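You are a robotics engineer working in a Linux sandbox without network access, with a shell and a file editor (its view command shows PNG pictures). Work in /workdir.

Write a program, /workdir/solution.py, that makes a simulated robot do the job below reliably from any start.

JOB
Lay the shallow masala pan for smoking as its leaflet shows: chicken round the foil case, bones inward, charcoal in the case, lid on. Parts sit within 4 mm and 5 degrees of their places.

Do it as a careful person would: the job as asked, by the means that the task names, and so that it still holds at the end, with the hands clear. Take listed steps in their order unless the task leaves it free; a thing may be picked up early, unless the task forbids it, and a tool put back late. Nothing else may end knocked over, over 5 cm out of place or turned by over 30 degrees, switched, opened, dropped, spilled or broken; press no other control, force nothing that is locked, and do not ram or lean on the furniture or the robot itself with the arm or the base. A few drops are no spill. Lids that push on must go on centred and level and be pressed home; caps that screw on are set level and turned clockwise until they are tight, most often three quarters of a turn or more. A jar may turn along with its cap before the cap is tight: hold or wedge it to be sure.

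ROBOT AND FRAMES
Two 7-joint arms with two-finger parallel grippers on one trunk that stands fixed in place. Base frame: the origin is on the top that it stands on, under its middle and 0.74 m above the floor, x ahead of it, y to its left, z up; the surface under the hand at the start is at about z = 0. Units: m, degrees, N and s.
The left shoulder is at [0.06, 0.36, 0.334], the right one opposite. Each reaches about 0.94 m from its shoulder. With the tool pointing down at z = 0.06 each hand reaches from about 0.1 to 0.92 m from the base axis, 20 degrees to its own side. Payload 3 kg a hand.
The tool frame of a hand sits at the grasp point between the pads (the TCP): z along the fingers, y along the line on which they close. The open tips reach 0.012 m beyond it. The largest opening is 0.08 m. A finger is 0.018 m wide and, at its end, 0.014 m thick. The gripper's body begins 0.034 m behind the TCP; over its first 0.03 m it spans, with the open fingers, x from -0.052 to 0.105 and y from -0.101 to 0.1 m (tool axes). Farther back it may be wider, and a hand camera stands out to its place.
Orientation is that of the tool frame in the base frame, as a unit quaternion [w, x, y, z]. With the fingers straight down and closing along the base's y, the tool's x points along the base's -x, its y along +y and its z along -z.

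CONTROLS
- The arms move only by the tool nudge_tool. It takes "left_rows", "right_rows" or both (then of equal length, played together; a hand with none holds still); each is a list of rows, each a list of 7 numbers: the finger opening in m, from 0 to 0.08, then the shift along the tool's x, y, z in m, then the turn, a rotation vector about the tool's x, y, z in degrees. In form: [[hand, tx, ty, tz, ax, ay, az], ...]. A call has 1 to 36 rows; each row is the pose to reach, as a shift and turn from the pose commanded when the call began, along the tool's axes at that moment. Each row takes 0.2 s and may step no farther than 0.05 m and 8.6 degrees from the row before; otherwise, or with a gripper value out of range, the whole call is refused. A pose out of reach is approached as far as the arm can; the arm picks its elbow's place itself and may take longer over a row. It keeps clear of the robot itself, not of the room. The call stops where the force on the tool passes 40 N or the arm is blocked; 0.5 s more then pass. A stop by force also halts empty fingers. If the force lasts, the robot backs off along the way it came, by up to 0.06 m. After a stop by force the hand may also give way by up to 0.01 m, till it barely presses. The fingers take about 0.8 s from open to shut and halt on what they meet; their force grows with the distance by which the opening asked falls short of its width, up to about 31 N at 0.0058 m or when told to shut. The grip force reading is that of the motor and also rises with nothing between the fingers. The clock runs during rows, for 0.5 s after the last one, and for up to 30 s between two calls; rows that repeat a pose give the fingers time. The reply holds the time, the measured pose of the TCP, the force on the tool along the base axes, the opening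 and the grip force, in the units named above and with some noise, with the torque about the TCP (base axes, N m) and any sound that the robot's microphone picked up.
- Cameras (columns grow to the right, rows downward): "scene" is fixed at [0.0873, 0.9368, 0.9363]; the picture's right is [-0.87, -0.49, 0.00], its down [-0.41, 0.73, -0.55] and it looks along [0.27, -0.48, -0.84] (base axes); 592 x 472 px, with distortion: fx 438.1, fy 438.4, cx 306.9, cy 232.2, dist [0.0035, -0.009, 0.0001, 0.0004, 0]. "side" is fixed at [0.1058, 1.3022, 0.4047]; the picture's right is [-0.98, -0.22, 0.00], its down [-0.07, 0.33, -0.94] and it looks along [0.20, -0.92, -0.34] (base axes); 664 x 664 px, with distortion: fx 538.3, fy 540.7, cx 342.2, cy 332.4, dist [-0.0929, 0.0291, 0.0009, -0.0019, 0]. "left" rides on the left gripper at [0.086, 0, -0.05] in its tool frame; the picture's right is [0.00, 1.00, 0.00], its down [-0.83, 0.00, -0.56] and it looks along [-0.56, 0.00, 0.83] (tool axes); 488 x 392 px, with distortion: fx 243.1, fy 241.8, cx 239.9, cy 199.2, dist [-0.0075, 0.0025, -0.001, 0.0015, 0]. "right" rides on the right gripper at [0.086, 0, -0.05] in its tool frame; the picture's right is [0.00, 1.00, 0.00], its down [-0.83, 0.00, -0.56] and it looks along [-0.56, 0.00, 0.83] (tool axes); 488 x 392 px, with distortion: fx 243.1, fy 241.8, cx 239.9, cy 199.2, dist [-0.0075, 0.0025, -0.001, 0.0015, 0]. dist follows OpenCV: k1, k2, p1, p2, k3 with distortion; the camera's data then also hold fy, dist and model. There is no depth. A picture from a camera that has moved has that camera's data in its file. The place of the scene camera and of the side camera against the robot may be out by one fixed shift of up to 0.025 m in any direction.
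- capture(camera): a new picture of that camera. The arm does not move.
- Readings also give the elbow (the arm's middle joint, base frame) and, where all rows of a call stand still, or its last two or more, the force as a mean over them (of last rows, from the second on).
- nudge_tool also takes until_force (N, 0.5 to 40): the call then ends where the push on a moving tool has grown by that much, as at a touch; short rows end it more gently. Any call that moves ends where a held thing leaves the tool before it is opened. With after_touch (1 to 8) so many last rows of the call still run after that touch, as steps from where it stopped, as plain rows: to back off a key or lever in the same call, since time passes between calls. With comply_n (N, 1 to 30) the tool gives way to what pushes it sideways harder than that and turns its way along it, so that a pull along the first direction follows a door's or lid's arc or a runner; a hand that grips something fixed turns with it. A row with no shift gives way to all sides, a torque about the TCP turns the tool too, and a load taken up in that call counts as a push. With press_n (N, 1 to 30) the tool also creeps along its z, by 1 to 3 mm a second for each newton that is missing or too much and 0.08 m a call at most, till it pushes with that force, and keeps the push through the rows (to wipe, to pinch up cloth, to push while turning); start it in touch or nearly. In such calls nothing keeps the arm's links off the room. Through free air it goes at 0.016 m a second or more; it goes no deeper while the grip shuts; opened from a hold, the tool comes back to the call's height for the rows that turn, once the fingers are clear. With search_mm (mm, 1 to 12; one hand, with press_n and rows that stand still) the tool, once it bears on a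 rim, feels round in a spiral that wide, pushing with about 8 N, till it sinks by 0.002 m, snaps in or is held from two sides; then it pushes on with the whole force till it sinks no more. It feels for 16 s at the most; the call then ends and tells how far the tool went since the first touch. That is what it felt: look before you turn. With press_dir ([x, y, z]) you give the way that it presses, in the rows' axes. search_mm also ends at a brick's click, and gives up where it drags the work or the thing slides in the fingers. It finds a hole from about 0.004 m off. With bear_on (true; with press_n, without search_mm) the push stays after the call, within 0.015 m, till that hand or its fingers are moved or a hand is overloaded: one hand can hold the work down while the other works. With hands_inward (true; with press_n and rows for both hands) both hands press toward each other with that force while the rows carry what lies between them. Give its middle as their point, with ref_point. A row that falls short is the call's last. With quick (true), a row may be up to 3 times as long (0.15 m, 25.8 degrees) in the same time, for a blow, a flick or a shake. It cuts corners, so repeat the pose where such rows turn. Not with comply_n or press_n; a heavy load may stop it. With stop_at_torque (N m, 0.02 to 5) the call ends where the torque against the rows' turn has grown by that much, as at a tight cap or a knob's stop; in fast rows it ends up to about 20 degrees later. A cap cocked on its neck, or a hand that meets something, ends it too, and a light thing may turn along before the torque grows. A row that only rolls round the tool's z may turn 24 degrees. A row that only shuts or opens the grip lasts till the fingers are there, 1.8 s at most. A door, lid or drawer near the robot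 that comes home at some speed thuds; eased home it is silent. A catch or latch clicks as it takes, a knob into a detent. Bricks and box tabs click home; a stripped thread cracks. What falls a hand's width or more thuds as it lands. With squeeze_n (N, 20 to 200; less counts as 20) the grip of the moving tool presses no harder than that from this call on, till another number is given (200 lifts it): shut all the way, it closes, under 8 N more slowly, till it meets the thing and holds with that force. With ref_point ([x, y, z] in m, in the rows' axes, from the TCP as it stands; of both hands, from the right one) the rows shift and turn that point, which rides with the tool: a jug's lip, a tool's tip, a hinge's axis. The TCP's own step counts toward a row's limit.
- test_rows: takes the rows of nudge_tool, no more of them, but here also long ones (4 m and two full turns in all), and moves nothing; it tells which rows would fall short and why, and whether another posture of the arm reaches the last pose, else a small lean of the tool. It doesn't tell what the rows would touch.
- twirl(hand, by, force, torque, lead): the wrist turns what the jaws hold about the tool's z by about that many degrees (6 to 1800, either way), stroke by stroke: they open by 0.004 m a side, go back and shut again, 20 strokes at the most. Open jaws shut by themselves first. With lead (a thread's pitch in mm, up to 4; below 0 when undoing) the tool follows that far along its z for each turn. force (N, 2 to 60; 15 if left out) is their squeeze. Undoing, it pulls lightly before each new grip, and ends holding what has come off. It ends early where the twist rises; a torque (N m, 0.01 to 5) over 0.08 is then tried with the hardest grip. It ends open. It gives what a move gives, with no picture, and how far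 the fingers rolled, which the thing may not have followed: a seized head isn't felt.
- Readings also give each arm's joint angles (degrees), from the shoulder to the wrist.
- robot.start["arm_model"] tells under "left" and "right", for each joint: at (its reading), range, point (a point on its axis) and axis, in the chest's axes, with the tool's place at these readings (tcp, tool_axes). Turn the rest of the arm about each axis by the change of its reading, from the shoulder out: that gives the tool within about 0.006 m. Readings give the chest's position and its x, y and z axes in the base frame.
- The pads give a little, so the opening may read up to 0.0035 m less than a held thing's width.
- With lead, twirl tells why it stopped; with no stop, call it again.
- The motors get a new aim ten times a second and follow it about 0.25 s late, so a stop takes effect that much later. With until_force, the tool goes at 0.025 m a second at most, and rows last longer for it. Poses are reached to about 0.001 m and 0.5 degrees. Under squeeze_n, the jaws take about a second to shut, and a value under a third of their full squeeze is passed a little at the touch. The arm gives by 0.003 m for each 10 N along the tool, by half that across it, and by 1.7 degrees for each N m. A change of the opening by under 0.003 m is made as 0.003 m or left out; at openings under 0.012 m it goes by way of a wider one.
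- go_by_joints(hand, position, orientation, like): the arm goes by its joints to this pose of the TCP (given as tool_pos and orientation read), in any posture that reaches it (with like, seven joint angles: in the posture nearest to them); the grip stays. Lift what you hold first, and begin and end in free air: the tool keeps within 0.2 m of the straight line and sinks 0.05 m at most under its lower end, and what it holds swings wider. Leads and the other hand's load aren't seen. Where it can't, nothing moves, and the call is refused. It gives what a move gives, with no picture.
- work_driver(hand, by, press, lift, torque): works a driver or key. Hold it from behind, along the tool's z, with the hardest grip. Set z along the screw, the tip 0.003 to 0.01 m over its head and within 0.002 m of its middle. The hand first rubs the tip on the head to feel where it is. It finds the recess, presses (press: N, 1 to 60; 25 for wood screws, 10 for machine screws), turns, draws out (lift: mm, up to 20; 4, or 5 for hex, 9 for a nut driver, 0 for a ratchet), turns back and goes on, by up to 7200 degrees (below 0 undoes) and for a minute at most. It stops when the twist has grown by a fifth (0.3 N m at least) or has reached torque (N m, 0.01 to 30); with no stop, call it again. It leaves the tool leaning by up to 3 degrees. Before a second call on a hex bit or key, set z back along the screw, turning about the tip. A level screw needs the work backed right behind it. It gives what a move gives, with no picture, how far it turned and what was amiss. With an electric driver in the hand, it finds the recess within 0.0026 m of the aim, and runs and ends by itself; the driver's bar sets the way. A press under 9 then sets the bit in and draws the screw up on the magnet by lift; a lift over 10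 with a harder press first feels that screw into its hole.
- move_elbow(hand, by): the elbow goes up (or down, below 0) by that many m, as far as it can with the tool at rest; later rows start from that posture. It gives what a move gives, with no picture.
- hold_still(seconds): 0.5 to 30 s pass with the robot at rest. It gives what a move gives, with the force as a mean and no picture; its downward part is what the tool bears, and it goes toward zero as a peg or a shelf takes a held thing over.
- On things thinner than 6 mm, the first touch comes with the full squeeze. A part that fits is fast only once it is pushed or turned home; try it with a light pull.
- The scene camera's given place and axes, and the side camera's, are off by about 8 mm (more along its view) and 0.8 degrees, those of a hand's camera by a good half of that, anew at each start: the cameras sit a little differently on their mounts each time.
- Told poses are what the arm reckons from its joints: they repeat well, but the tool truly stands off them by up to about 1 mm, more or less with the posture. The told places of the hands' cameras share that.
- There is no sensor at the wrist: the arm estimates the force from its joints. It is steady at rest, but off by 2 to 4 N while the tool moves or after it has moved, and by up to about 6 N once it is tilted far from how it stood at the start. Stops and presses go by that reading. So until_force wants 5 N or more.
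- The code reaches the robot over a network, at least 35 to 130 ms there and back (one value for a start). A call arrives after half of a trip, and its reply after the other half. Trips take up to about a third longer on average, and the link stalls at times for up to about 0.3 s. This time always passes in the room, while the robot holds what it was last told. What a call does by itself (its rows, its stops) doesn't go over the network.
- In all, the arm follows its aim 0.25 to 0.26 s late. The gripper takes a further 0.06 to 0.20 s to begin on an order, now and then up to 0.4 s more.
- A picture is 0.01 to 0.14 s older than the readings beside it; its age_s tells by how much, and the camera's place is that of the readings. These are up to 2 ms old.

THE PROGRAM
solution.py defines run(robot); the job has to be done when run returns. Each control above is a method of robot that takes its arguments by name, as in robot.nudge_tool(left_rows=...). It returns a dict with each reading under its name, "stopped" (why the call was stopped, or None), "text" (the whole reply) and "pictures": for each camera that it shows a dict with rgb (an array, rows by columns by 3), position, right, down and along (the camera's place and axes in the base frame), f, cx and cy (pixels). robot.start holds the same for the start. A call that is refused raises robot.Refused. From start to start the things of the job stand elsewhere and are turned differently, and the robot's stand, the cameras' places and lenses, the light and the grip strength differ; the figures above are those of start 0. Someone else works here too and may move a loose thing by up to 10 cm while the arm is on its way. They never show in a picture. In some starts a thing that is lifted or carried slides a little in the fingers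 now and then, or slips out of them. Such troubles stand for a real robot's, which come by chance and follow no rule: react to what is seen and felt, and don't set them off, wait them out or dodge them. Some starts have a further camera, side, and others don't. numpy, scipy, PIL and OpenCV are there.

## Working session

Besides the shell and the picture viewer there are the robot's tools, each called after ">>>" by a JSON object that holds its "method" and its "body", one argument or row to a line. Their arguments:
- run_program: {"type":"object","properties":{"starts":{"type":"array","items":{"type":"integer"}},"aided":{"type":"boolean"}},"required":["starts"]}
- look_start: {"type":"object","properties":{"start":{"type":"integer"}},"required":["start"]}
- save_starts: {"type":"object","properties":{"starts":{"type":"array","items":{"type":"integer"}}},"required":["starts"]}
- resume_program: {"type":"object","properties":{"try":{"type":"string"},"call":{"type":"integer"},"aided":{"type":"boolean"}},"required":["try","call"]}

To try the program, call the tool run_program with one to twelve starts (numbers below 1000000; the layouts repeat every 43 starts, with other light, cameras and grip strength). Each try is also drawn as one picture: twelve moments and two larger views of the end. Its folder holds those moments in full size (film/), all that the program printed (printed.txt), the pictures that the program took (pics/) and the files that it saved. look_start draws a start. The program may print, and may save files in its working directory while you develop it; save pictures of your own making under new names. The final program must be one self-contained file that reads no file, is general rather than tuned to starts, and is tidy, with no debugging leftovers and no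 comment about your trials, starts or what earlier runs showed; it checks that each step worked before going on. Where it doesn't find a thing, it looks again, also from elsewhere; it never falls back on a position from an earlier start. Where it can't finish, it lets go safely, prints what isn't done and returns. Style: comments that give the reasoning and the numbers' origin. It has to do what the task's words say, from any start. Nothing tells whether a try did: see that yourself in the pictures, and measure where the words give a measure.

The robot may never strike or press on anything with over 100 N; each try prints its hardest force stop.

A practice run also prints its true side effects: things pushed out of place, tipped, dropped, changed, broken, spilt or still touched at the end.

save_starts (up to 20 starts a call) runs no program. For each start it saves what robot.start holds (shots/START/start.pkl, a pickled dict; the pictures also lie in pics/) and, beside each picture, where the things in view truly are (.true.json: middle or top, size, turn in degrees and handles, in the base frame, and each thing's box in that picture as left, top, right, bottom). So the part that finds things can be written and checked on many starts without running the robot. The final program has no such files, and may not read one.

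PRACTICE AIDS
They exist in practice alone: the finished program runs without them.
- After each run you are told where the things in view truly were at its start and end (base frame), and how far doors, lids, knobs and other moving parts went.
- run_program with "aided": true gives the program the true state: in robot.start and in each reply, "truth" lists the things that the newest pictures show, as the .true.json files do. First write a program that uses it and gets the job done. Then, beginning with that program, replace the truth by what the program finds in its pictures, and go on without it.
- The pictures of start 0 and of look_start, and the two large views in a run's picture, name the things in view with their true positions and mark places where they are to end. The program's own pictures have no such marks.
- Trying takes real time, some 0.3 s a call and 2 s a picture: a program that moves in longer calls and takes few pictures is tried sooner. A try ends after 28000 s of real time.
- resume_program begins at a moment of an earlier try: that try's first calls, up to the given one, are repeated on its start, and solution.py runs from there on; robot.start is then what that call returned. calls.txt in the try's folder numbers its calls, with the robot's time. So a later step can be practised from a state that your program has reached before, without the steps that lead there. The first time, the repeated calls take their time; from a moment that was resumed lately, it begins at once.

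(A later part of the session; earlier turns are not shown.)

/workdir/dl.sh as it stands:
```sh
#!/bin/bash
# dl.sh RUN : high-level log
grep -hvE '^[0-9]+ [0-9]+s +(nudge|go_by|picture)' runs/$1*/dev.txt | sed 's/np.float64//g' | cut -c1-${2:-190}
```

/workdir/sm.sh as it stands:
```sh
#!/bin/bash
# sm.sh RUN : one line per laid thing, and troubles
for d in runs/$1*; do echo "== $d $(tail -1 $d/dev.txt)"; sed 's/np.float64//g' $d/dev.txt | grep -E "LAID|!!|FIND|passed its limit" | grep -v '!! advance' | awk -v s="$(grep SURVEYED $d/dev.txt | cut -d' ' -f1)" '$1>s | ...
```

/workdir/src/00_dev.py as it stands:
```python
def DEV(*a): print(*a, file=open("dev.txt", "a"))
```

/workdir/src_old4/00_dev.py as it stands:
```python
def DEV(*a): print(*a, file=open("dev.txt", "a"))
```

>>> {"method": "run_program", "body": {
  "starts": [1061,1064,1037,1032,1033,1034,1035,1036],
  "aided": true
}}

```text
start 1061: the program ran to its end; ended at 713 s after 559 calls; force stops 0; side effects: none; picture: runs/051_start1061/film.png
truly, at the start (base frame, m): shallow masala pan middle [0.333, 0.059, 0.038], turned -2.0 degrees; marinated drumstick middle [0.253, 0.435, 0.019], turned -6.0 degrees; marinated drumstick middle [0.251, 0.367, 0.019], turned -6.0 degrees; marinated thigh chunk middle [0.247, 0.299, 0.02], turned -6.0 degrees; marinated drumstick middle [0.351, 0.431, 0.019], turned -2.0 degrees; marinated drumstick middle [0.349, 0.364, 0.019], turned -2.0 degrees; marinated thigh chunk middle [0.345, 0.296, 0.02], turned -2.0 degrees; marinated drumstick middle [0.449, 0.428, 0.019], turned 2.0 degrees; marinated drumstick middle [0.446, 0.36, 0.019], turned 2.0 degrees; marinated thigh chunk middle [0.443, 0.292, 0.02], turned 2.0 degrees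; pleated foil case middle [0.596, -0.287, 0.015], turned 135.0 degrees; charcoal chunk middle [0.637, -0.117, 0.012], turned 110.0 degrees; domed pan lid middle [0.352, -0.246, 0.029], turned -104.0 degrees; light switch rocker middle [0.733, 0.35, 0.453], turned to 7.0 degrees (shut -7.0, open 7.0); smoking leaflet middle [0.628, 0.237, 0.133], turned -91.0 degrees; steel chicken tray middle [0.347, 0.362, 0.006], turned -92.0 degrees
truly, at the end (base frame, m): shallow masala pan middle [0.333, 0.059, 0.038], turned -2.0 degrees; marinated drumstick middle [0.259, 0.426, 0.019], turned -45.0 degrees; marinated drumstick middle [0.251, 0.367, 0.019], turned -6.0 degrees; marinated thigh chunk middle [0.247, 0.299, 0.02], turned -6.0 degrees; marinated drumstick middle [0.351, 0.431, 0.019], turned -2.0 degrees; marinated drumstick middle [0.349, 0.364, 0.019], turned -2.0 degrees; marinated thigh chunk middle [0.345, 0.296, 0.02], turned -2.0 degrees; marinated drumstick middle [0.449, 0.428, 0.019], turned 2.0 degrees; marinated drumstick middle [0.446, 0.36, 0.019], turned 2.0 degrees; marinated thigh chunk middle [0.443, 0.292, 0.02], turned 2.0 degrees; pleated foil case middle [0.332, 0.06, 0.023], turned 134.0 degrees; charcoal chunk middle [0.637, -0.117, 0.012], turned 110.0 degrees; domed pan lid middle [0.352, -0.246, 0.029], turned -104.0 degrees; steel chicken tray middle [0.347, 0.362, 0.006], turned -92.0 degrees; smoking leaflet middle [0.628, 0.237, 0.133], turned -91.0 degrees; onion chunk middle [0.245, -0.595, 0.021], turned -97.0 degrees
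truly, parts that move: light switch rocker turns from -7 (shut) to 7 (open) degrees: 7 at the start, 7 to 7 on the way, 7 at the end; door lever turns from 0 (shut) to 40 (open) degrees: -0 at the start, -0 to -0 on the way, -0 at the end
drumstick: the left arm finds no way to [0.257 0.428 0.022]
drumstick: the left arm finds no way to [0.257 0.43  0.021]
drumstick: the left arm finds no way to [0.257 0.429 0.021]
drumstick: the left arm finds no way to [0.257 0.429 0.021]
drumstick: the left arm finds no way to [0.258 0.429 0.021]
drumstick: the left arm finds no way to [0.257 0.429 0.021]
drumstick: the left arm finds no way to [0.258 0.429 0.021]
drumstick: the left arm finds no way to [0.257 0.429 0.021]
drumstick: the left arm finds no way to [0.258 0.429 0.021]
Stopped: the drumstick is not in its place. Not done: drumstick, drumstick, drumstick, drumstick, drumstick, drumstick, chunk, chunk, chunk, charcoal, lid.

start 1064: the program ran to its end; ended at 494 s after 341 calls; force stops 0; side effects: none; picture: runs/051_start1064/film.png
truly, at the start (base frame, m): shallow masala pan middle [0.339, 0.061, 0.038], turned -1.0 degrees; marinated drumstick middle [0.236, 0.407, 0.019], turned -4.0 degrees; marinated drumstick middle [0.237, 0.339, 0.019], turned -4.0 degrees; marinated thigh chunk middle [0.236, 0.271, 0.02], turned -4.0 degrees; marinated drumstick middle [0.334, 0.407, 0.019], turned 0.0 degrees; marinated drumstick middle [0.335, 0.339, 0.019], turned 0.0 degrees; marinated thigh chunk middle [0.334, 0.271, 0.02], turned 0.0 degrees; marinated drumstick middle [0.432, 0.408, 0.019], turned 4.0 degrees; marinated drumstick middle [0.433, 0.34, 0.019], turned 4.0 degrees; marinated thigh chunk middle [0.432, 0.272, 0.02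], turned 4.0 degrees; pleated foil case middle [0.636, -0.051, 0.015], turned -173.0 degrees; charcoal chunk middle [0.524, -0.273, 0.012], turned -67.0 degrees; domed pan lid middle [0.342, -0.228, 0.029], turned -86.0 degrees; light switch rocker middle [0.734, 0.35, 0.453], turned to 7.0 degrees (shut -7.0, open 7.0); steel chicken tray middle [0.333, 0.338, 0.006], turned -90.0 degrees; smoking leaflet middle [0.623, 0.243, 0.133], turned -89.0 degrees
truly, at the end (base frame, m): shallow masala pan middle [0.339, 0.061, 0.038], turned -1.0 degrees; marinated drumstick middle [0.236, 0.407, 0.019], turned -4.0 degrees; marinated drumstick middle [0.237, 0.339, 0.019], turned -4.0 degrees; marinated thigh chunk middle [0.236, 0.271, 0.02], turned -4.0 degrees; marinated drumstick middle [0.334, 0.407, 0.019], turned 0.0 degrees; marinated drumstick middle [0.335, 0.339, 0.019], turned 0.0 degrees; marinated thigh chunk middle [0.334, 0.271, 0.02], turned 0.0 degrees; marinated drumstick middle [0.432, 0.408, 0.019], turned 4.0 degrees; marinated drumstick middle [0.433, 0.34, 0.019], turned 4.0 degrees; marinated thigh chunk middle [0.432, 0.272, 0.02], turned 4.0 degrees; pleated foil case middle [0.339, 0.061, 0.023], turned -173.0 degrees; charcoal chunk middle [0.524, -0.273, 0.012], turned -67.0 degrees; domed pan lid middle [0.342, -0.228, 0.029], turned -86.0 degrees; steel chicken tray middle [0.333, 0.338, 0.006], turned -90.0 degrees; smoking leaflet middle [0.623, 0.243, 0.133], turned -89.0 degrees; onion chunk middle [0.244, -0.595, 0.021], turned -97.0 degrees
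truly, parts that move: light switch rocker turns from -7 (shut) to 7 (open) degrees: 7 at the start, 7 to 7 on the way, 7 at the end; door lever turns from 0 (shut) to 40 (open) degrees: -0 at the start, -0 to -0 on the way, -0 at the end
drumstick: there is no way to take hold of it
drumstick: there is no way to take hold of it
drumstick: there is no way to take hold of it
drumstick: there is no way to take hold of it
drumstick: there is no way to take hold of it
drumstick: there is no way to take hold of it
drumstick: there is no way to take hold of it
drumstick: there is no way to take hold of it
drumstick: there is no way to take hold of it
drumstick: there is no way to take hold of it
Stopped: the drumstick is not in its place. Not done: drumstick, drumstick, drumstick, drumstick, drumstick, drumstick, chunk, chunk, chunk, charcoal, lid.

start 1037: the program ran to its end; ended at 872 s after 692 calls; force stops 0; side effects: none; picture: runs/051_start1037/film.png
truly, at the start (base frame, m): shallow masala pan middle [0.324, 0.451, 0.038], turned 3.0 degrees; marinated drumstick middle [0.231, 0.828, 0.019], turned -12.0 degrees; marinated drumstick middle [0.221, 0.76, 0.019], turned -12.0 degrees; marinated thigh chunk middle [0.211, 0.693, 0.02], turned -12.0 degrees; marinated drumstick middle [0.328, 0.813, 0.019], turned -8.0 degrees; marinated drumstick middle [0.318, 0.746, 0.019], turned -8.0 degrees; marinated thigh chunk middle [0.308, 0.679, 0.02], turned -8.0 degrees; marinated drumstick middle [0.425, 0.799, 0.019], turned -4.0 degrees; marinated drumstick middle [0.415, 0.732, 0.019], turned -4.0 degrees; marinated thigh chunk middle [0.405, 0.665, 0.02], turned -4.0 degrees; pleated foil case middle [0.596, 0.245, 0.015], turned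 0.0 degrees; charcoal chunk middle [0.56, 0.362, 0.012], turned 146.0 degrees; domed pan lid middle [0.317, 0.155, 0.029], turned -90.0 degrees; green tikka cube middle [0.446, -0.055, 0.026], turned -83.0 degrees; orange tikka cube middle [0.378, -0.055, 0.026], turned -97.0 degrees; green tikka cube middle [0.446, -0.125, 0.026], turned -97.0 degrees
truly, at the end (base frame, m): shallow masala pan middle [0.324, 0.451, 0.038], turned 3.0 degrees; marinated drumstick middle [0.399, 0.468, 0.023], turned 12.0 degrees; marinated drumstick middle [0.37, 0.512, 0.023], turned 54.0 degrees; marinated thigh chunk middle [0.319, 0.536, 0.024], turned 93.0 degrees; marinated drumstick middle [0.273, 0.507, 0.023], turned 134.0 degrees; marinated drumstick middle [0.248, 0.461, 0.023], turned 174.0 degrees; marinated thigh chunk middle [0.253, 0.404, 0.024], turned -147.0 degrees; marinated drumstick middle [0.301, 0.378, 0.023], turned -106.0 degrees; marinated drumstick middle [0.354, 0.382, 0.023], turned -66.0 degrees; marinated thigh chunk middle [0.4, 0.413, 0.024], turned -26.0 degrees; pleated foil case middle [0.324, 0.452, 0.023], turned 4.0 degrees; charcoal chunk middle [0.322, 0.453, 0.028], turned 4.0 degrees; domed pan lid middle [0.317, 0.155, 0.029], turned -90.0 degrees; smoking leaflet middle [0.634, 0.648, 0.133], turned -91.0 degrees; steel chicken tray middle [0.317, 0.745, 0.006], turned -98.0 degrees; three-armed handle middle [0.337, -0.66, 0.016], turned -90.0 degrees
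truly, parts that move: light switch rocker turns from -7 (shut) to 7 (open) degrees: 7 at the start, 7 to 7 on the way, 7 at the end
foil case: it is not where it was
chunk: there is no way to take hold of it
chunk: there is no way to take hold of it
chunk: there is no way to take hold of it
chunk: there is no way to take hold of it
chunk: there is no way to take hold of it
chunk: there is no way to take hold of it
chunk: there is no way to take hold of it
chunk: there is no way to take hold of it
chunk: there is no way to take hold of it
chunk: there is no way to take hold of it
Stopped: the chunk is not in its place. Not done: lid.

start 1032: the program ran to its end; ended at 824 s after 634 calls; force stops 0; side effects: none; picture: runs/051_start1032/film.png
truly, at the start (base frame, m): shallow masala pan middle [0.336, 0.457, 0.038], turned 0.0 degrees; marinated drumstick middle [0.199, 0.797, 0.019], turned -4.0 degrees; marinated drumstick middle [0.199, 0.729, 0.019], turned -4.0 degrees; marinated thigh chunk middle [0.198, 0.661, 0.02], turned -4.0 degrees; marinated drumstick middle [0.297, 0.796, 0.019], turned 0.0 degrees; marinated drumstick middle [0.297, 0.728, 0.019], turned 0.0 degrees; marinated thigh chunk middle [0.296, 0.66, 0.02], turned 0.0 degrees; marinated drumstick middle [0.395, 0.796, 0.019], turned 4.0 degrees; marinated drumstick middle [0.395, 0.728, 0.019], turned 4.0 degrees; marinated thigh chunk middle [0.394, 0.66, 0.02], turned 4.0 degrees; pleated foil case middle [0.562, 0.346, 0.015], turned 3.0 degrees; charcoal chunk middle [0.447, 0.028, 0.012], turned -53.0 degrees; domed pan lid middle [0.237, 0.158, 0.029], turned 83.0 degrees; green tikka cube middle [0.446, -0.055, 0.026], turned -83.0 degrees; steel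 chicken tray middle [0.295, 0.727, 0.006], turned -90.0 degrees; orange tikka cube middle [0.379, -0.055, 0.026], turned -97.0 degrees
truly, at the end (base frame, m): shallow masala pan middle [0.336, 0.457, 0.038], turned 0.0 degrees; marinated drumstick middle [0.411, 0.471, 0.023], turned 10.0 degrees; marinated drumstick middle [0.31, 0.386, 0.023], turned -110.0 degrees; marinated thigh chunk middle [0.335, 0.541, 0.024], turned 91.0 degrees; marinated drumstick middle [0.287, 0.516, 0.023], turned 131.0 degrees; marinated drumstick middle [0.261, 0.471, 0.023], turned 170.0 degrees; marinated thigh chunk middle [0.263, 0.415, 0.024], turned -150.0 degrees; marinated drumstick middle [0.385, 0.515, 0.023], turned 50.0 degrees; marinated drumstick middle [0.361, 0.387, 0.023], turned -69.0 degrees; marinated thigh chunk middle [0.41, 0.415, 0.024], turned -30.0 degrees; pleated foil case middle [0.336, 0.457, 0.023], turned 48.0 degrees; charcoal chunk middle [0.335, 0.458, 0.028], turned 1.0 degrees; domed pan lid middle [0.336, 0.456, 0.096], turned 151.0 degrees; steel chicken tray middle [0.295, 0.727, 0.006], turned -90.0 degrees; smoking leaflet middle [0.628, 0.643, 0.133], turned -88.0 degrees; three-armed handle middle [0.337, -0.66, 0.016], turned -90.0 degrees
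truly, parts that move: light switch rocker turns from -7 (shut) to 7 (open) degrees: 7 at the start, 7 to 7 on the way, 7 at the end
charcoal: the hand was held up

start 1033: the program ran to its end; ended at 694 s after 562 calls; force stops 0; side effects: none; picture: runs/051_start1033/film.png
truly, at the start (base frame, m): shallow masala pan middle [0.303, 0.458, 0.038], turned -1.0 degrees; marinated drumstick middle [0.227, 0.814, 0.019], turned -2.0 degrees; marinated drumstick middle [0.229, 0.746, 0.019], turned -2.0 degrees; marinated thigh chunk middle [0.23, 0.678, 0.02], turned -2.0 degrees; marinated drumstick middle [0.325, 0.817, 0.019], turned 2.0 degrees; marinated drumstick middle [0.327, 0.749, 0.019], turned 2.0 degrees; marinated thigh chunk middle [0.328, 0.681, 0.02], turned 2.0 degrees; marinated drumstick middle [0.423, 0.82, 0.019], turned 6.0 degrees; marinated drumstick middle [0.425, 0.752, 0.019], turned 6.0 degrees; marinated thigh chunk middle [0.426, 0.684, 0.02], turned 6.0 degrees; pleated foil case middle [0.49, 0.121, 0.015], turned -113.0 degrees; charcoal chunk middle [0.509, 0.343, 0.012], turned 102.0 degrees; domed pan lid middle [0.304, 0.179, 0.029], turned -88.0 degrees; green tikka cube middle [0.446, -0.055, 0.026], turned -83.0 degrees; green tikka cube middle [0.446, -0.125, 0.026], turned -97.0 degrees; orange tikka cube middle [0.379, -0.055, 0.026], turned -97.0 degrees
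truly, at the end (base frame, m): shallow masala pan middle [0.303, 0.458, 0.038], turned -1.0 degrees; marinated drumstick middle [0.378, 0.47, 0.023], turned 9.0 degrees; marinated drumstick middle [0.276, 0.388, 0.023], turned -111.0 degrees; marinated thigh chunk middle [0.306, 0.543, 0.024], turned 89.0 degrees; marinated drumstick middle [0.257, 0.518, 0.023], turned 130.0 degrees; marinated drumstick middle [0.23, 0.472, 0.023], turned 169.0 degrees; marinated thigh chunk middle [0.375, 0.414, 0.024], turned -32.0 degrees; marinated drumstick middle [0.353, 0.515, 0.023], turned 49.0 degrees; marinated drumstick middle [0.327, 0.386, 0.023], turned -71.0 degrees; marinated thigh chunk middle [0.23, 0.418, 0.024], turned -151.0 degrees; pleated foil case middle [0.303, 0.457, 0.023], turned -114.0 degrees; domed pan lid middle [0.302, 0.458, 0.096], turned -31.0 degrees; steel chicken tray middle [0.326, 0.747, 0.006], turned -88.0 degrees; smoking leaflet middle [0.627, 0.653, 0.133], turned -89.0 degrees; three-armed handle middle [0.337, -0.66, 0.016], turned -90.0 degrees; chilli cup middle [0.245, -0.84, 0.021], turned -90.0 degrees
truly, parts that move: light switch rocker turns from -7 (shut) to 7 (open) degrees: 7 at the start, 7 to 7 on the way, 7 at the end

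start 1034: the program ran to its end; ended at 888 s after 725 calls; force stops 0; side effects: none; picture: runs/051_start1034/film.png
truly, at the start (base frame, m): shallow masala pan middle [0.319, 0.456, 0.038], turned 3.0 degrees; marinated drumstick middle [0.241, 0.812, 0.019], turned -9.0 degrees; marinated drumstick middle [0.236, 0.744, 0.019], turned -9.0 degrees; marinated thigh chunk middle [0.23, 0.676, 0.02], turned -9.0 degrees; marinated drumstick middle [0.339, 0.804, 0.019], turned -5.0 degrees; marinated drumstick middle [0.334, 0.736, 0.019], turned -5.0 degrees; marinated thigh chunk middle [0.327, 0.669, 0.02], turned -5.0 degrees; marinated drumstick middle [0.437, 0.796, 0.019], turned -1.0 degrees; marinated drumstick middle [0.431, 0.729, 0.019], turned -1.0 degrees; marinated thigh chunk middle [0.425, 0.661, 0.02], turned -1.0 degrees; pleated foil case middle [0.6, 0.369, 0.015], turned -109.0 degrees; charcoal chunk middle [0.541, 0.216, 0.012], turned -27.0 degrees; domed pan lid middle [0.328, 0.177, 0.029], turned -92.0 degrees; green tikka cube middle [0.446, -0.055, 0.026], turned -83.0 degrees; orange tikka cube middle [0.378, -0.055, 0.026], turned -97.0 degrees; smoking leaflet middle [0.619, 0.658, 0.133], turned -88.0 degrees
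truly, at the end (base frame, m): shallow masala pan middle [0.319, 0.456, 0.038], turned 3.0 degrees; marinated drumstick middle [0.393, 0.474, 0.023], turned 12.0 degrees; marinated drumstick middle [0.364, 0.518, 0.023], turned 53.0 degrees; marinated thigh chunk middle [0.313, 0.541, 0.024], turned 93.0 degrees; marinated drumstick middle [0.267, 0.512, 0.023], turned 134.0 degrees; marinated drumstick middle [0.242, 0.465, 0.023], turned 173.0 degrees; marinated thigh chunk middle [0.247, 0.409, 0.024], turned -146.0 degrees; marinated drumstick middle [0.297, 0.383, 0.023], turned -107.0 degrees; marinated drumstick middle [0.348, 0.387, 0.023], turned -66.0 degrees; marinated thigh chunk middle [0.394, 0.418, 0.024], turned -26.0 degrees; pleated foil case middle [0.319, 0.456, 0.023], turned 29.0 degrees; charcoal chunk middle [0.318, 0.456, 0.028], turned 3.0 degrees; domed pan lid middle [0.328, 0.177, 0.029], turned -92.0 degrees; smoking leaflet middle [0.619, 0.658, 0.133], turned -88.0 degrees; steel chicken tray middle [0.332, 0.735, 0.006], turned -95.0 degrees; three-armed handle middle [0.337, -0.66, 0.016], turned -90.0 degrees
truly, parts that move: light switch rocker turns from -7 (shut) to 7 (open) degrees: 7 at the start, 7 to 7 on the way, 7 at the end
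chunk: there is no way to take hold of it
chunk: there is no way to take hold of it
chunk: there is no way to take hold of it
chunk: there is no way to take hold of it
chunk: there is no way to take hold of it
chunk: there is no way to take hold of it
chunk: there is no way to take hold of it
chunk: there is no way to take hold of it
chunk: there is no way to take hold of it
chunk: there is no way to take hold of it
Stopped: the chunk is not in its place. Not done: lid.

start 1035: the program ran to its end; ended at 692 s after 523 calls; force stops 0; side effects: none; picture: runs/051_start1035/film.png
truly, at the start (base frame, m): shallow masala pan middle [0.337, 0.447, 0.038], turned -3.0 degrees; marinated drumstick middle [0.198, 0.806, 0.019], turned 1.0 degrees; marinated drumstick middle [0.204, 0.738, 0.019], turned 1.0 degrees; marinated thigh chunk middle [0.209, 0.671, 0.02], turned 1.0 degrees; marinated drumstick middle [0.296, 0.815, 0.019], turned 5.0 degrees; marinated drumstick middle [0.302, 0.747, 0.019], turned 5.0 degrees; marinated thigh chunk middle [0.307, 0.679, 0.02], turned 5.0 degrees; marinated drumstick middle [0.394, 0.823, 0.019], turned 9.0 degrees; marinated drumstick middle [0.4, 0.755, 0.019], turned 9.0 degrees; marinated thigh chunk middle [0.405, 0.687, 0.02], turned 9.0 degrees; pleated foil case middle [0.52, 0.175, 0.015], turned 23.0 degrees; charcoal chunk middle [0.399, 0.226, 0.012], turned -118.0 degrees; domed pan lid middle [0.215, 0.14, 0.029], turned -178.0 degrees; green tikka cube middle [0.446, -0.055, 0.026], turned -83.0 degrees; green tikka cube middle [0.446, -0.125, 0.026], turned -97.0 degrees; orange tikka cube middle [0.379, -0.055, 0.026], turned -97.0 degrees
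truly, at the end (base frame, m): shallow masala pan middle [0.337, 0.447, 0.038], turned -3.0 degrees; marinated drumstick middle [0.412, 0.456, 0.023], turned 7.0 degrees; marinated drumstick middle [0.307, 0.377, 0.023], turned -114.0 degrees; marinated thigh chunk middle [0.407, 0.401, 0.024], turned -32.0 degrees; marinated drumstick middle [0.291, 0.509, 0.023], turned 126.0 degrees; marinated drumstick middle [0.262, 0.465, 0.023], turned 167.0 degrees; marinated thigh chunk middle [0.341, 0.531, 0.024], turned 88.0 degrees; marinated drumstick middle [0.388, 0.502, 0.023], turned 47.0 degrees; marinated drumstick middle [0.359, 0.374, 0.023], turned -74.0 degrees; marinated thigh chunk middle [0.262, 0.409, 0.024], turned -152.0 degrees; pleated foil case middle [0.335, 0.448, 0.023], turned 20.0 degrees; charcoal chunk middle [0.336, 0.447, 0.028], turned -2.0 degrees; domed pan lid middle [0.337, 0.447, 0.096], turned -105.0 degrees; steel chicken tray middle [0.301, 0.745, 0.006], turned -85.0 degrees; smoking leaflet middle [0.629, 0.631, 0.133], turned -90.0 degrees; three-armed handle middle [0.337, -0.66, 0.016], turned -90.0 degrees
truly, parts that move: light switch rocker turns from -7 (shut) to 7 (open) degrees: 7 at the start, 7 to 7 on the way, 7 at the end

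start 1036: the program ran to its end; ended at 967 s after 807 calls; force stops 0; side effects: none; picture: runs/051_start1036/film.png
truly, at the start (base frame, m): shallow masala pan middle [0.336, 0.529, 0.038], turned -5.0 degrees; marinated drumstick middle [0.207, 0.872, 0.019], turned -5.0 degrees; marinated drumstick middle [0.206, 0.804, 0.019], turned -5.0 degrees; marinated thigh chunk middle [0.204, 0.736, 0.02], turned -5.0 degrees; marinated drumstick middle [0.305, 0.871, 0.019], turned -1.0 degrees; marinated drumstick middle [0.304, 0.803, 0.019], turned -1.0 degrees; marinated thigh chunk middle [0.302, 0.735, 0.02], turned -1.0 degrees; marinated drumstick middle [0.403, 0.869, 0.019], turned 3.0 degrees; marinated drumstick middle [0.402, 0.801, 0.019], turned 3.0 degrees; marinated thigh chunk middle [0.4, 0.733, 0.02], turned 3.0 degrees; pleated foil case middle [0.508, 0.222, 0.015], turned -103.0 degrees; charcoal chunk middle [0.588, 0.442, 0.012], turned -165.0 degrees; domed pan lid middle [0.249, 0.228, 0.029], turned 2.0 degrees; green tikka cube middle [0.445, 0.045, 0.026], turned -83.0 degrees; green tikka cube middle [0.446, -0.025, 0.026], turned -97.0 degrees; green tikka cube middle [0.446, -0.095, 0.026], turned -90.0 degrees
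truly, at the end (base frame, m): shallow masala pan middle [0.336, 0.529, 0.038], turned -5.0 degrees; marinated drumstick middle [0.412, 0.537, 0.023], turned 5.0 degrees; marinated drumstick middle [0.391, 0.583, 0.023], turned 45.0 degrees; marinated thigh chunk middle [0.344, 0.615, 0.024], turned 85.0 degrees; marinated drumstick middle [0.293, 0.592, 0.023], turned 126.0 degrees; marinated drumstick middle [0.264, 0.55, 0.023], turned 165.0 degrees; marinated thigh chunk middle [0.26, 0.495, 0.024], turned -155.0 degrees; marinated drumstick middle [0.305, 0.463, 0.023], turned -115.0 degrees; marinated drumstick middle [0.355, 0.457, 0.023], turned -74.0 degrees; marinated thigh chunk middle [0.405, 0.481, 0.024], turned -35.0 degrees; pleated foil case middle [0.337, 0.53, 0.023], turned -108.0 degrees; charcoal chunk middle [0.336, 0.53, 0.028], turned -4.0 degrees; domed pan lid middle [0.249, 0.228, 0.029], turned 2.0 degrees; smoking leaflet middle [0.631, 0.767, 0.133], turned -92.0 degrees; steel chicken tray middle [0.302, 0.801, 0.006], turned -91.0 degrees; chilli cup middle [0.245, -0.74, 0.021], turned -90.0 degrees
truly, parts that move: light switch rocker turns from -7 (shut) to 7 (open) degrees: 7 at the start, 7 to 7 on the way, 7 at the end
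chunk: there is no way to take hold of it
chunk: there is no way to take hold of it
chunk: there is no way to take hold of it
chunk: there is no way to take hold of it
chunk: there is no way to take hold of it
chunk: there is no way to take hold of it
chunk: there is no way to take hold of it
chunk: there is no way to take hold of it
chunk: there is no way to take hold of it
chunk: there is no way to take hold of it
Stopped: the chunk is not in its place. Not done: lid.
```

```bash
cd /workdir; ./sm.sh 051 | cut -c1-1100; ./dl.sh 051_start1037 150 | awk '/INSPECT/{n++} n>=2' | head -30
```

```text
== runs/051_start1032 634 823s END real 1043 cpu 100
110 foil case s(-1. 0.4 -0.) T(0. 0. 0 t0)|138 dr s(-0.7 0.2 -0.3) T(0.6 0.8 0 t0)|167 dr s(0.5 0. 0.4) T(1. -0.4 1 t0)|195 dr s(0.2 -0.2 0.) T(-0.1 -0.1 0 t0)|225 dr s(-1. 0.2 -0.) T(0.2 -0.3 0 t0)|255 dr s(-0. -0.5 0.2) T(0.6 -0.8 0 t0)|282 dr s(-1.2 -0.4 1.3) T(-1.4 -0.4 1 t0)|314 chunk s(-0.1 1.1 -0.6) T(0. 1. 1 t0)|374 chunk s(0.7 0.1 -0.9) T(0.2 -0.1 -0 t0)|433 chunk s(0.4 0.4 0.2) T(1.1 0.6 0 t0)|461 !! take the hand was held up match 2.05|462 FIND charcoal|585 charcoal s(-0.7 0.3 1.6) T(-1. 1. 1 t0)|627 lid s(-1. 0.2 -0.) T(-0.9 -0.4 0 t0)
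== runs/051_start1033 562 694s END real 946 cpu 93
91 foil case s(-0.8 -0.4 0.) T(0. -1. 0 t0)|122 dr s(0.4 0.1 -0.3) T(0.3 0.1 0 t0)|153 dr s(-0.4 0.3 0.2) T(-0.9 -1.4 -0 t0)|181 dr s(-1.1 -0.4 0.3) T(-0.7 -0.1 0 t0)|209 dr s(0. 0.2 0.) T(0.1 -0.3 0 t0)|239 dr s(-0.7 -0.5 0.4) T(-1.4 0.2 -0 t0)|270 dr s(-0.7 0.4 0.3) T(0.2 -0.7 0 t0)|307 chunk s(1.3 0.1 -0.6) T(1. -1.5 0 t0)|342 chunk s(-0.4 -0.1 -0.6) T(-0.8 -0.4 0 t0)|405 chunk s(0.1 1.2 -0.6) T(0.4 -0.6 -1 t0)|514 charcoal s(-0.4 0.2 -0.1) T(0. 0. 1 t0)|555 lid s(-0.3 1.7 0.) T(-0.5 0.9 0 t0)
== runs/051_start1034 725 888s END real 1119 cpu 125
131 foil case s(-0.2 0.8 -0.) T(0. 0. 0 t0)|159 dr s(-0.4 0.4 -1.5) T(0.5 0.9 -1 t0)|189 dr s(-0.5 -0.2 0.6) T(0.7 -0.2 1 t0)|218 dr s(-0.1 -0.3 -0.) T(0.5 0.3 0 t0)|248 dr s(-0.2 -0.1 -0.8) T(0.9 1.4 0 t0)|279 dr s(0.3 0.5 -0.2) T(1.8 0.5 0 t0)|310 dr s(-0.6 -0.2 0.4) T(-0.9 -0.3 1 t0)|346 chunk s(0.8 0.4 -1.3) T(1.2 1.5 0 t0)|408 chunk s(1.1 0.4 0.4) T(2. 0.2 1 t0)|469 chunk s(0.4 -0.3 0.4) T(0.1 0.2 1 t0)|574 charcoal s(0.1 -0.2 0.4) T(-1. 0.1 0 t0)|586 FIND chunk|586 FIND pan|599 FIND chunk|599 FIND pan|612 FIND chunk|612 FIND pan|626 FIND chunk|626 FIND pan|640 FIND chunk|640 FIND pan|654 FIND chunk|654 FIND pan|668 FIND chunk|668 FIND pan|682 FIND chunk|682 FIND pan|696 FIND chunk|696 FIND pan|710 FIND chunk|710 FIND pan|725 !! lay the chunk is not in its place match 0.66
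== runs/051_start1035 523 692s END real 964 cpu 95
92 foil case s(-2. 0.3 -0.) T(-1.1 0.9 0 t0)|122 dr s(-0.8 -0.6 -0.2) T(-0.2 -0.2 0 t0)|150 dr s(-0.1 -0.3 -0.3) T(1.5 -0.6 -1 t0)|178 dr s(0.1 0. -0.4) T(0.5 -0.3 -1 t0)|209 dr s(-1.4 0.2 -0.2) T(0. 0.9 0 t0)|240 dr s(0. -0.1 0.2) T(1.4 -0.7 -0 t0)|269 dr s(0.3 -0.5 -0.2) T(0.5 -0.3 -1 t0)|302 chunk s(-0.8 0.5 -0.6) T(0.1 0.4 1 t0)|336 chunk s(-0.3 0.5 0.6) T(0.1 -0.2 1 t0)|365 chunk s(0.1 0.2 1.) T(-0.2 -0.5 1 t0)|474 charcoal s(0.2 -0.3 1.9) T(-1. -0.1 1 t0)|516 lid s(-0.3 -0.2 -0.) T(0. 0. 0 t0)
== runs/051_start1036 807 967s END real 1213 cpu 141
91 foil case s(-0.9 1.1 -0.) T(0.9 1.1 0 t0)|119 dr s(0.8 0.8 -0.) T(0.6 0.3 0 t0)|147 dr s(1.7 1. 0.2) T(1.1 -0.1 0 t0)|175 dr s(-2.5 -0.3 0.3) T(-2.8 -0.2 0 t0)|204 dr s(1.2 0.1 0.4) T(1.4 -0.7 0 t0)|234 dr s(0.2 -1.5 0.) T(-0.7 -1.6 -0 t0)|261 dr s(-0.8 -0.1 1.4) T(-1.2 -0.3 1 t0)|290 chunk s(1.8 0.1 -0.9) T(2.4 -0.5 0 t0)|350 chunk s(0.1 -1.2 -0.8) T(-0.8 -1.3 0 t0)|412 chunk s(0.2 0.8 0.4) T(0.1 0.3 0 t0)|543 charcoal s(-0.7 0.7 1.2) T(-0.1 1. 1 t0)|555 FIND chunk|555 FIND pan|568 FIND chunk|568 FIND pan|587 FIND chunk|587 FIND pan|606 FIND chunk|606 FIND pan|662 FIND chunk|662 FIND pan|677 FIND chunk|677 FIND pan|696 FIND chunk|696 FIND pan|772 FIND chunk|772 FIND pan|785 FIND chunk|785 FIND pan|798 FIND chunk|798 FIND pan|807 !! lay the chunk is not in its place match 0.64
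== runs/051_start1037 692 872s END real 1122 cpu 126
76 !! see it is not where it was match 0.65|76 !! approach it is not where it was match 0.65|77 FIND foil case|111 foil case s(-0.6 0.6 -0.) T(0.1 1. 0 t0)|139 dr s(0.1 0.2 -1.3) T(1.2 -0.3 -1 t0)|169 dr s(-0.3 -0.4 0.6) T(0. -0.9 1 t0)|197 dr s(-0. -0.6 1.4) T(0.8 -0.7 1 t0)|227 dr s(-0.1 0.8 0.7) T(0.7 -0. 1 t0)|259 dr s(0.1 -1. 0.2) T(1. -0.7 1 t0)|290 dr s(-1. 0.5 1.1) T(-0.5 0.7 1 t0)|324 chunk s(1.4 0.6 -0.3) T(1.1 0.5 0 t0)|356 chunk s(0.2 0.7 -0.6) T(1.1 0.7 0 t0)|417 chunk s(0. 1. 0.3) T(1. 0.6 1 t0)|548 charcoal s(-1.3 1.7 -0.) T(-1.9 2.1 1 t0)|560 FIND chunk|560 FIND pan|573 FIND chunk|573 FIND pan|587 FIND chunk|587 FIND pan|601 FIND chunk|601 FIND pan|615 FIND chunk|615 FIND pan|629 FIND chunk|629 FIND pan|643 FIND chunk|643 FIND pan|657 FIND chunk|657 FIND pan|671 FIND chunk|671 FIND pan|685 FIND chunk|692 !! lay the chunk is not in its place match 0.48
== runs/051_start1061 559 713s END real 845 cpu 130
112 foil case s(-0.2 0.9 -0.) T(-1. 1. 0 t0)|177 !! approach the left arm finds no way to [0.257 0.428 0.022] match 1.00|178 FIND dr|178 FIND tray|221 !! approach the left arm finds no way to [0.257 0.43  0.021] match 1.00|222 FIND dr|222 FIND tray|268 !! approach the left arm finds no way to [0.257 0.429 0.021] match 1.04|269 FIND dr|269 FIND tray|313 !! approach the left arm finds no way to [0.257 0.429 0.021] match 0.96|314 FIND dr|314 FIND tray|357 !! approach the left arm finds no way to [0.258 0.429 0.021] match 1.02|358 FIND dr|358 FIND tray|404 !! approach the left arm finds no way to [0.257 0.429 0.021] match 1.00|405 FIND dr|405 FIND tray|449 !! approach the left arm finds no way to [0.258 0.429 0.021] match 1.01|450 FIND dr|450 FIND tray|495 !! approach the left arm finds no way to [0.257 0.429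 0.021] match 1.00|496 FIND dr|496 FIND tray|540 !! approach the left arm finds no way to [0.258 0.429 0.021] match 1.05|541 FIND dr|541 FIND tray|559 !! lay the dr is not in its place match 1.02
== runs/051_start1064 341 494s END real 702 cpu 153
132 foil case s(0.8 -0.2 0.) T(0. 0. 0 t0)|137 FIND dr|137 FIND tray|161 FIND dr|161 FIND tray|182 FIND dr|182 FIND tray|203 FIND dr|203 FIND tray|223 FIND dr|223 FIND tray|244 FIND dr|244 FIND tray|265 FIND dr|265 FIND tray|286 FIND dr|286 FIND tray|307 FIND dr|307 FIND tray|328 FIND dr|328 FIND tray|341 !! lay the dr is not in its place match 0.93
548 710s INSPECT
555 716s   check pan True 1.84 [-0.1  0.1  0. ] [0.3243 0.451  0.    ] yaw 3.1 tilt 0 ERR 0.3 0.0 yaw 0.1 (true z 0.0380 tilt 0)
555 716s   see foil case [1.01]  [0.3225 0.4519 0.008 ] yaw 3.1 tilt 0 ERR -1.5 -0.1 yaw 0.0 (true z 0.0230 tilt 0)
555 716s   see drumstick [0.84]  [0.399  0.4686 0.0235] yaw 12.5 tilt 0 ERR -0.0 0.6 yaw 0.5 (true z 0.0230 tilt 0)
555 716s   see drumstick [0.63]  [0.2732 0.5079 0.0235] yaw 132.1 tilt 0 ERR 0.2 0.9 yaw -1.9 (true z 0.0230 tilt 0)
555 716s   see drumstick [0.9]  [0.3008 0.3784 0.0235] yaw -105.8 tilt 0 ERR -0.2 0.4 yaw 0.2 (true z 0.0230 tilt 0)
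555 716s   see drumstick [0.79]  [0.3697 0.5116 0.0235] yaw 53.0 tilt 0 ERR -0.3 -0.4 yaw -1.0 (true z 0.0230 tilt 0)
555 716s   see drumstick [0.81]  [0.2477 0.462  0.0235] yaw 173.5 tilt 0 ERR -0.3 1.0 yaw -0.5 (true z 0.0230 tilt 0)
555 716s   see drumstick [0.79]  [0.3536 0.3813 0.0235] yaw -65.6 tilt 0 ERR -0.4 -0.7 yaw 0.4 (true z 0.0230 tilt 0)
555 716s   see chunk [0.63]  [0.3187 0.5379 0.0241] yaw 92.8 tilt 0 ERR -0.3 1.9 yaw -0.2 (true z 0.0240 tilt 0)
555 716s   see chunk [1.02]  [0.2531 0.4049 0.0241] yaw -147.4 tilt 0 ERR 0.1 0.9 yaw -0.4 (true z 0.0240 tilt 0)
555 716s   see chunk [0.62]  [0.4021 0.4109 0.0241] yaw -30.6 tilt 0 ERR 2.1 -2.1 yaw -4.6 (true z 0.0240 tilt 0)
555 716s   see charcoal [1.09, 1.13, 0.89]  [0.3231 0.4526 0.0279] yaw 5.1 tilt 0 ERR 1.1 -0.4 yaw 1.1 (true z 0.0280 tilt 0)
555 716s LAY chunk
560 723s   check tray True 1.36 [-0.2  0.1  0. ] [0.3167 0.7452 0.    ] yaw -8.7 tilt 0 ERR -0.3 0.2 yaw 89.3 (true z 0.0060 tilt 0)
560 723s   !! advance there is no way to take hold of it match 1.36
560 723s  FIND chunk
560 723s  FIND pan
563 726s   confirm pan True [0.21, 2.1, 1.15] [0.3238 0.451  0.    ] yaw 3.1 tilt 0 ERR -0.2 -0.0 yaw 0.1 (true z 0.0380 tilt 0)
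569 732s   confirm chunk True [0.57, 0.47, 0.6] [0.3998 0.4121 0.0241] yaw -24.6 tilt 0 ERR -0.2 -0.9 yaw 1.4 (true z 0.0240 tilt 0)
573 738s   check tray True 1.37 [-0.1  0.2  0. ] [0.3166 0.7453 0.    ] yaw -8.7 tilt 0 ERR -0.4 0.3 yaw 89.3 (true z 0.0060 tilt 0)
573 738s   !! advance there is no way to take hold of it match 1.37
573 738s  FIND chunk
573 738s  FIND pan
577 742s   confirm pan True [0.22, 2.11, 1.14] [0.3235 0.4511 0.    ] yaw 3.1 tilt 0 ERR -0.5 0.1 yaw 0.1 (true z 0.0380 tilt 0)
583 749s   confirm chunk True [0.57, 0.45, 0.65] [0.3996 0.4119 0.0241] yaw -26.0 tilt 0 ERR -0.4 -1.1 yaw 0.0 (true z 0.0240 tilt 0)
587 754s   check tray True 1.34 [-0.1  0.1  0. ] [0.3165 0.7453 0.    ] yaw -8.7 tilt 0 ERR -0.5 0.3 yaw 89.3 (true z 0.0060 tilt 0)
587 754s   !! advance there is no way to take hold of it match 1.34
587 754s  FIND chunk
587 754s  FIND pan
```

```bash
cd /workdir && cat d11.py k9.py dv.py | cut -c1-220; ./dl.sh 051_start1064 170 | sed -n '/SURVEYED/,$p' | head -24;  ./dl.sh 051_start1061 170 | sed -n '/SURVEYED/,$p' | head -30
```

```text
from dv import *
from truth import things
from fake import Fake
def cook(s,pan=None):
    c=Cook(Fake(s)); R=c.room.arms['right']; q,cost=R.options([PARKED]); R.reply=dict(R.reply); R.reply['right_joint angles']=q[cost.argmin()]
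    T=things(s); g=lambda k:[t for t in T if k in t['name']]; S=c.scene
    p=g('masala')[0]; S.pan.pose=flat(*(pan or p['centre'][:2]),0,(p['yaw']+90)%180-90)
    c.room.leaflets=[flat(0.53,p['centre'][1]+0.19,0)]
    for th,t in zip(S.chicken,g('drumstick')+g('thigh')): th.pose=tpose(t)
    m=np.mean([t.pose.p for t in S.chicken],0); S.tray.pose=flat(m[0],m[1],0,S.chicken[0].pose.yaw)
    S.lid.pose=tpose(g('lid')[0]).at_height(0); S.case.pose=tpose(g('case')[0]).at_height(0); S.charcoal.pose=flat(*g('charcoal')[0]['centre'][:2],0,g('charcoal')[0]['yaw'])@Charcoal.rests[0]
    return c
if __name__=='__main__':
 for s,pan in ((1,None),(18,None),(17,None),(33,None),(29,None),(1,[0.24,0.42])):
  c=cook(s,pan); print(s,c.scene.pan.pose.p)
  for lean in (35,42,45):
    print('  ',lean,[int(min(999,min(c.arm.effort(st) for st in c.strokes(c.scene.pan.pose@p@Pose([-0.004,0,0.004],pointing_down(0,lean)))))) for K,p in STEPS[1:-1]],
      'tray',[int(min(999,c.arm.effort(c.strokes(t.pose@Pose([-0.004,0,0.004],pointing_down(0,lean)))[0]))) for t in c.scene.chicken])
from d11 import *
def state(s,n,off):
    c=cook(s); S=c.scene; S.case.pose=S.pan.pose@STEPS[0][1]
    for th,(K,p) in list(zip(S.chicken,STEPS[1:10]))[:n]: th.pose=S.pan.pose@p
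    t=S.chicken[n-1]; t.pose=t.pose@flat(off[0]/1000,off[1]/1000,0,off[2]); return c,t
if __name__=='__main__':
  for s,n,off in ((10,2,(0,0,0)),(10,2,(-0.3,-2.5,3.8)),(8,6,(0,0,0)),(8,6,(1.4,-1.2,5.2)),(5,5,(0,0,0)),(5,5,(1,-2.4,4.9))):
    c,t=state(s,n,off); o=[]
    for x,lean in ((-0.003,42),(-0.004,35),(-0.005,30),(-0.006,25)):
        tool=t.pose@Pose([x,0,0.0018],pointing_down(0,lean)); b=hand_balls(0.037); f=b[:,2]>-0.03
        o.append('%d: fing %.1f body %.1f eff %s'%(lean,1000*c.gap(t,tool(b[f,:3]),b[f,3]),1000*c.gap(t,tool(b[~f,:3]),b[~f,3]),[int(min(999,c.arm.effort(st,NO_LOAD))) for st in c.strokes(tool)]))
    print(s,n,off,' | '.join(o))
import glob,pickle,json,sys
for f in ['src/00_dev.py','src/10_base.py','src/20_motion.py']+sorted(glob.glob('src/[3-7]*.py'))+['src/dev_help.py']: exec(compile(open(f).read(),f,'exec'))
from mont import mont
def log(run): return pickle.load(open(glob.glob(f'runs/{run}_*/log.pkl')[0],'rb'))
def toolpose(r):
    w,x,y,z=r['left_orientation']; return Pose(r['left_tool_pos'],Rotation.from_quat([x,y,z,w]).as_matrix())
def pic(r,mount=Pose()):
    # fingers ride with the told camera
    return Picture(r['pictures']['left'],mount,hand_in_view(toolpose(r),r['left_grip_width']))
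def mstr(m): return (m.p*1000).round(1),Rotation.from_matrix(m.R).as_rotvec(degrees=True).round(2)
def bgr(P): return P.rgb.clip(0,255).astype(np.uint8)[...,::-1].copy()
def overlay(P,items,centre=None,k=2,size=(372,300),gain=1):
    u,v=P.project(centre) if centre is not None else (P.rgb.shape[1]/2,P.rgb.shape[0]/2)
    M=np.array([[k,0,size[0]/2-u*k],[0,k,size[1]/2-v*k]]); im=cv2.warpAffine((bgr(P)*float(gain)).clip(0,255).astype(np.uint8),M,size,flags=cv2.INTER_CUBIC)
    for (S,pose),c in zip(items,[(255,0,255),(0,255,0),(255,255,0)]*20):
        for q in P.project(pose(S.outline(P,pose)[0]))@M[:,:2].T+M[:,2]: cv2.circle(im,tuple(np.round(q).astype(int)),0,c,1)
    return im
_M={}
def mount_of(run):
    if run in _M: return _M[run]
    Ls=log(run); t=[tr(r,'masala') for _,r in Ls if tr(r,'masala')][0]; c=np.array(t['centre'][:2])
    Ps=[pic(r) for tag,r in Ls if any(k in tag for k in ('overview','calib','pan ',' set',' over')) and np.linalg.norm(np.array(r['left_tool_pos'][:2])-c)<0.3 and tr(r,'masala')]
    Ps=[P for P in Ps if P.sees(circle(0.12,0.075,50)+np.r_[c,0]).mean()>0.4]
    _M[run]=calibrate(Ps,c)[0]; return _M[run]
def err(T,F): return np.r_[(T.inv()(F.p)*1000),(F.yaw-T.yaw+180)%360-180]
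def edge_targets(P,S,pose,reach=2.5):
    pts,d=S.outline(P,pose)
    if not len(pts): return pts,d,d
    a=np.arctan2(d[:,1],d[:,0])/2; n=np.c_[np.cos(a),np.sin(a)]; px=P.project(pose(pts)); o=np.arange(-reach,reach+.01,0.125)
    v=(sample(P.edges,px[:,None]+o[:,None]*n[:,None])*d[:,None]).sum(-1); v=ndimage.gaussian_filter1d(v,3,axis=1); k=v.argmax(1)
    ok=(v.max(1)>0.6)&(k>0)&(k<len(o)-1)
    return pts[ok],n[ok],(px+o[k][:,None]*n)[ok]
def logs(run): return {int(f.split('start')[1].split('/')[0]):dict(pickle.load(open(f,'rb'))) for f in sorted(glob.glob(f'runs/{run}_*/log.pkl'))}
def DEV(*a): pass
def rlog(run):
    """list of picture replies of a harness run (index = picture number - 1)"""
    import os
    d=glob.glob(f'runs/{run}*/log.pkl')[0]; out=[]
    fs=sorted((f for f in glob.glob(d[:-7]+'pics/*_left.png') if not os.path.basename(f).startswith('000')),key=lambda f:int(os.path.basename(f).split('_')[0]))
    L=pickle.load(open(d,'rb'))
    if len(fs)!=len(L): print('pictures',len(fs),'log',len(L))
    for (tag,r),f in zip(L,fs): r['file']=f; r['tag']=tag; out.append(r)
    return [None]+out
def rpic(r,mount=None):
    data=dict(r['pictures']['left']); data['rgb']=cv2.imread(r['file'])[...,::-1]
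    return Picture(data,mount or Pose(*r.get('mount',())),hand_in_view(toolpose(r),r['left_grip_width']))
102 164s SURVEYED mount [-4.7  1.9  4.8] [0.15 0.13 0.15] pan [0.3393 0.0617 0.    ] yaw -0.6 tilt 0 ERR 0.3 0.7 yaw 0.4 (true z 0.0380 tilt 0) leaflets [array([0.53, 0.2
102 164s LAY foil case
102 164s  TAKE foil case [ 0.637 -0.049  0.   ] yaw 45 lean 20 width 0.062 cost 3
111 182s   see foil case [1.5]  [ 0.6377 -0.0494  0.    ] yaw 0.0 tilt 0 ERR 1.7 1.6 yaw 0.0 (true z 0.0150 tilt 0)
113 183s   see foil case [1.37]  [ 0.6375 -0.0501  0.    ] yaw 0.0 tilt 0 ERR 1.5 0.9 yaw 0.0 (true z 0.0150 tilt 0)
118 190s  SET foil case [0.    0.    0.008] 0
124 197s   check pan True 1.27 [ 0.3 -0.3  0. ] [0.3395 0.0614 0.    ] yaw -0.6 tilt 0 ERR 0.5 0.4 yaw 0.4 (true z 0.0380 tilt 0)
132 205s   see foil case [1.24]  [0.3402 0.0612 0.008 ] yaw -0.6 tilt 0 ERR 1.2 0.2 yaw 0.0 (true z 0.0230 tilt 0)
132 205s  LAID foil case seen [ 0.8 -0.2 -0. ] [ 0. -0.  0.] TRUE [ 0.  0. 15.] yaw 0 tilt 0
132 205s LAY drumstick
137 210s   check tray True 1.33 [ 0.2 -0.1  0. ] [0.3339 0.338  0.    ] yaw 0.4 tilt 0 ERR 0.9 0.0 yaw 90.4 (true z 0.0060 tilt 0)
137 210s   !! advance there is no way to take hold of it match 1.33
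137 210s  FIND drumstick
137 210s  FIND tray
140 212s   confirm tray True [1.34, 1.33, 1.35] [0.3339 0.3381 0.    ] yaw 0.5 tilt 0 ERR 0.9 0.1 yaw 90.5 (true z 0.0060 tilt 0)
153 233s   confirm drumstick True [1.02, 0.42, 1.07] [0.2371 0.4072 0.0195] yaw -3.5 tilt 0 ERR 1.1 0.2 yaw 0.5 (true z 0.0190 tilt 0)
161 244s   check tray True 1.25 [0.2 0.1 0. ] [0.334  0.3382 0.    ] yaw 0.5 tilt 0 ERR 1.0 0.2 yaw 90.5 (true z 0.0060 tilt 0)
161 244s   !! advance there is no way to take hold of it match 1.25
161 244s  FIND drumstick
161 244s  FIND tray
164 246s   confirm tray True [1.1, 1.28, 1.29] [0.3341 0.3381 0.    ] yaw 0.5 tilt 0 ERR 1.1 0.1 yaw 90.5 (true z 0.0060 tilt 0)
174 264s   confirm drumstick True [0.91, 0.5, 0.94] [0.2368 0.4078 0.0195] yaw -3.1 tilt 0 ERR 0.8 0.8 yaw 0.9 (true z 0.0190 tilt 0)
182 274s   check tray True 1.26 [ 0. -0.  0.] [0.3341 0.3381 0.    ] yaw 0.5 tilt 0 ERR 1.1 0.1 yaw 90.5 (true z 0.0060 tilt 0)
182 274s   !! advance there is no way to take hold of it match 1.26
79 138s SURVEYED mount [5.4 2.5 7. ] [-0.54  0.56  0.27] pan [0.3321 0.0599 0.    ] yaw -1.7 tilt 0 ERR -0.9 0.9 yaw 0.3 (true z 0.0380 tilt 0) leaflets [array([0.53, 0.2
79 138s LAY foil case
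79 138s  TAKE foil case [ 0.596 -0.285  0.   ] yaw -45 lean 20 width 0.062 cost 39
89 160s   see foil case [1.33]  [ 0.5969 -0.2867  0.    ] yaw 0.0 tilt 0 ERR 0.9 0.3 yaw 0.0 (true z 0.0150 tilt 0)
91 161s   see foil case [1.18]  [ 0.5965 -0.2864  0.    ] yaw 0.0 tilt 0 ERR 0.5 0.6 yaw 0.0 (true z 0.0150 tilt 0)
96 168s  SET foil case [0.    0.    0.008] 0
104 177s   check pan True 1.79 [ 0.5 -0.3  0. ] [0.3324 0.0596 0.    ] yaw -1.7 tilt 0 ERR -0.6 0.6 yaw 0.3 (true z 0.0380 tilt 0)
112 186s   see foil case [1.24]  [0.3321 0.0606 0.008 ] yaw -1.7 tilt 0 ERR 0.1 0.6 yaw 0.0 (true z 0.0230 tilt 0)
112 186s  LAID foil case seen [-0.2  0.9  0. ] [ 0. -0. -0.] TRUE [-1.  1. 15.] yaw 0 tilt 0
112 186s LAY drumstick
119 195s   check tray True 1.34 [ 0.2 -0.1  0. ] [0.3469 0.3624 0.    ] yaw -2.0 tilt 0 ERR -0.1 0.4 yaw 90.0 (true z 0.0060 tilt 0)
119 195s  TAKE drumstick [0.252 0.435 0.02 ] yaw 174 lean 35 width 0.033 cost 25
124 203s   see drumstick [1.23]  [0.2522 0.435  0.0195] yaw -6.1 tilt 0 ERR -0.8 0.0 yaw -0.1 (true z 0.0190 tilt 0)
126 204s   see drumstick [1.18]  [0.2531 0.4349 0.0195] yaw -5.9 tilt 0 ERR 0.1 -0.1 yaw 0.1 (true z 0.0190 tilt 0)
132 212s    REFUSED go_by_joints it found no way there; nothing moved
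143 224s   see drumstick [1.0]  [0.2588 0.4261 0.0198] yaw -45.0 tilt 0 ERR -0.2 0.1 yaw 0.0 (true z 0.0190 tilt 0)
143 224s  STAGED drumstick seen [-0.7  0.3  0. ] [0. 0. 2.]
143 224s  TAKE drumstick [0.259 0.426 0.02 ] yaw -45 lean 42 width 0.029 cost 59
151 234s    REFUSED go_by_joints it found no way there; nothing moved
153 237s    REFUSED go_by_joints it found no way there; nothing moved
155 238s    REFUSED go_by_joints it found no way there; nothing moved
157 239s    REFUSED go_by_joints it found no way there; nothing moved
159 240s    REFUSED go_by_joints it found no way there; nothing moved
161 241s    REFUSED go_by_joints it found no way there; nothing moved
170 255s    REFUSED go_by_joints it found no way there; nothing moved
173 258s    test left hand would fall short: row 1, 2, 3, 4, 5 (row 1: the arm would meet the robot's body; short by 0.02 m and 0.0 degrees; no clear posture reaches the 
174 258s    REFUSED go_by_joints it found no way there; nothing moved
177 259s    test left hand would fall short: row 1, 2, 3, 4, 5 (row 1: the arm would meet the robot's body; short by 0.02 m and 0.0 degrees; no clear posture reaches the 
177 259s   !! approach the left arm finds no way to [0.257 0.428 0.022] match 1.00
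177 259s   !! advance the left arm finds no way to [0.257 0.428 0.022] match 1.00
```

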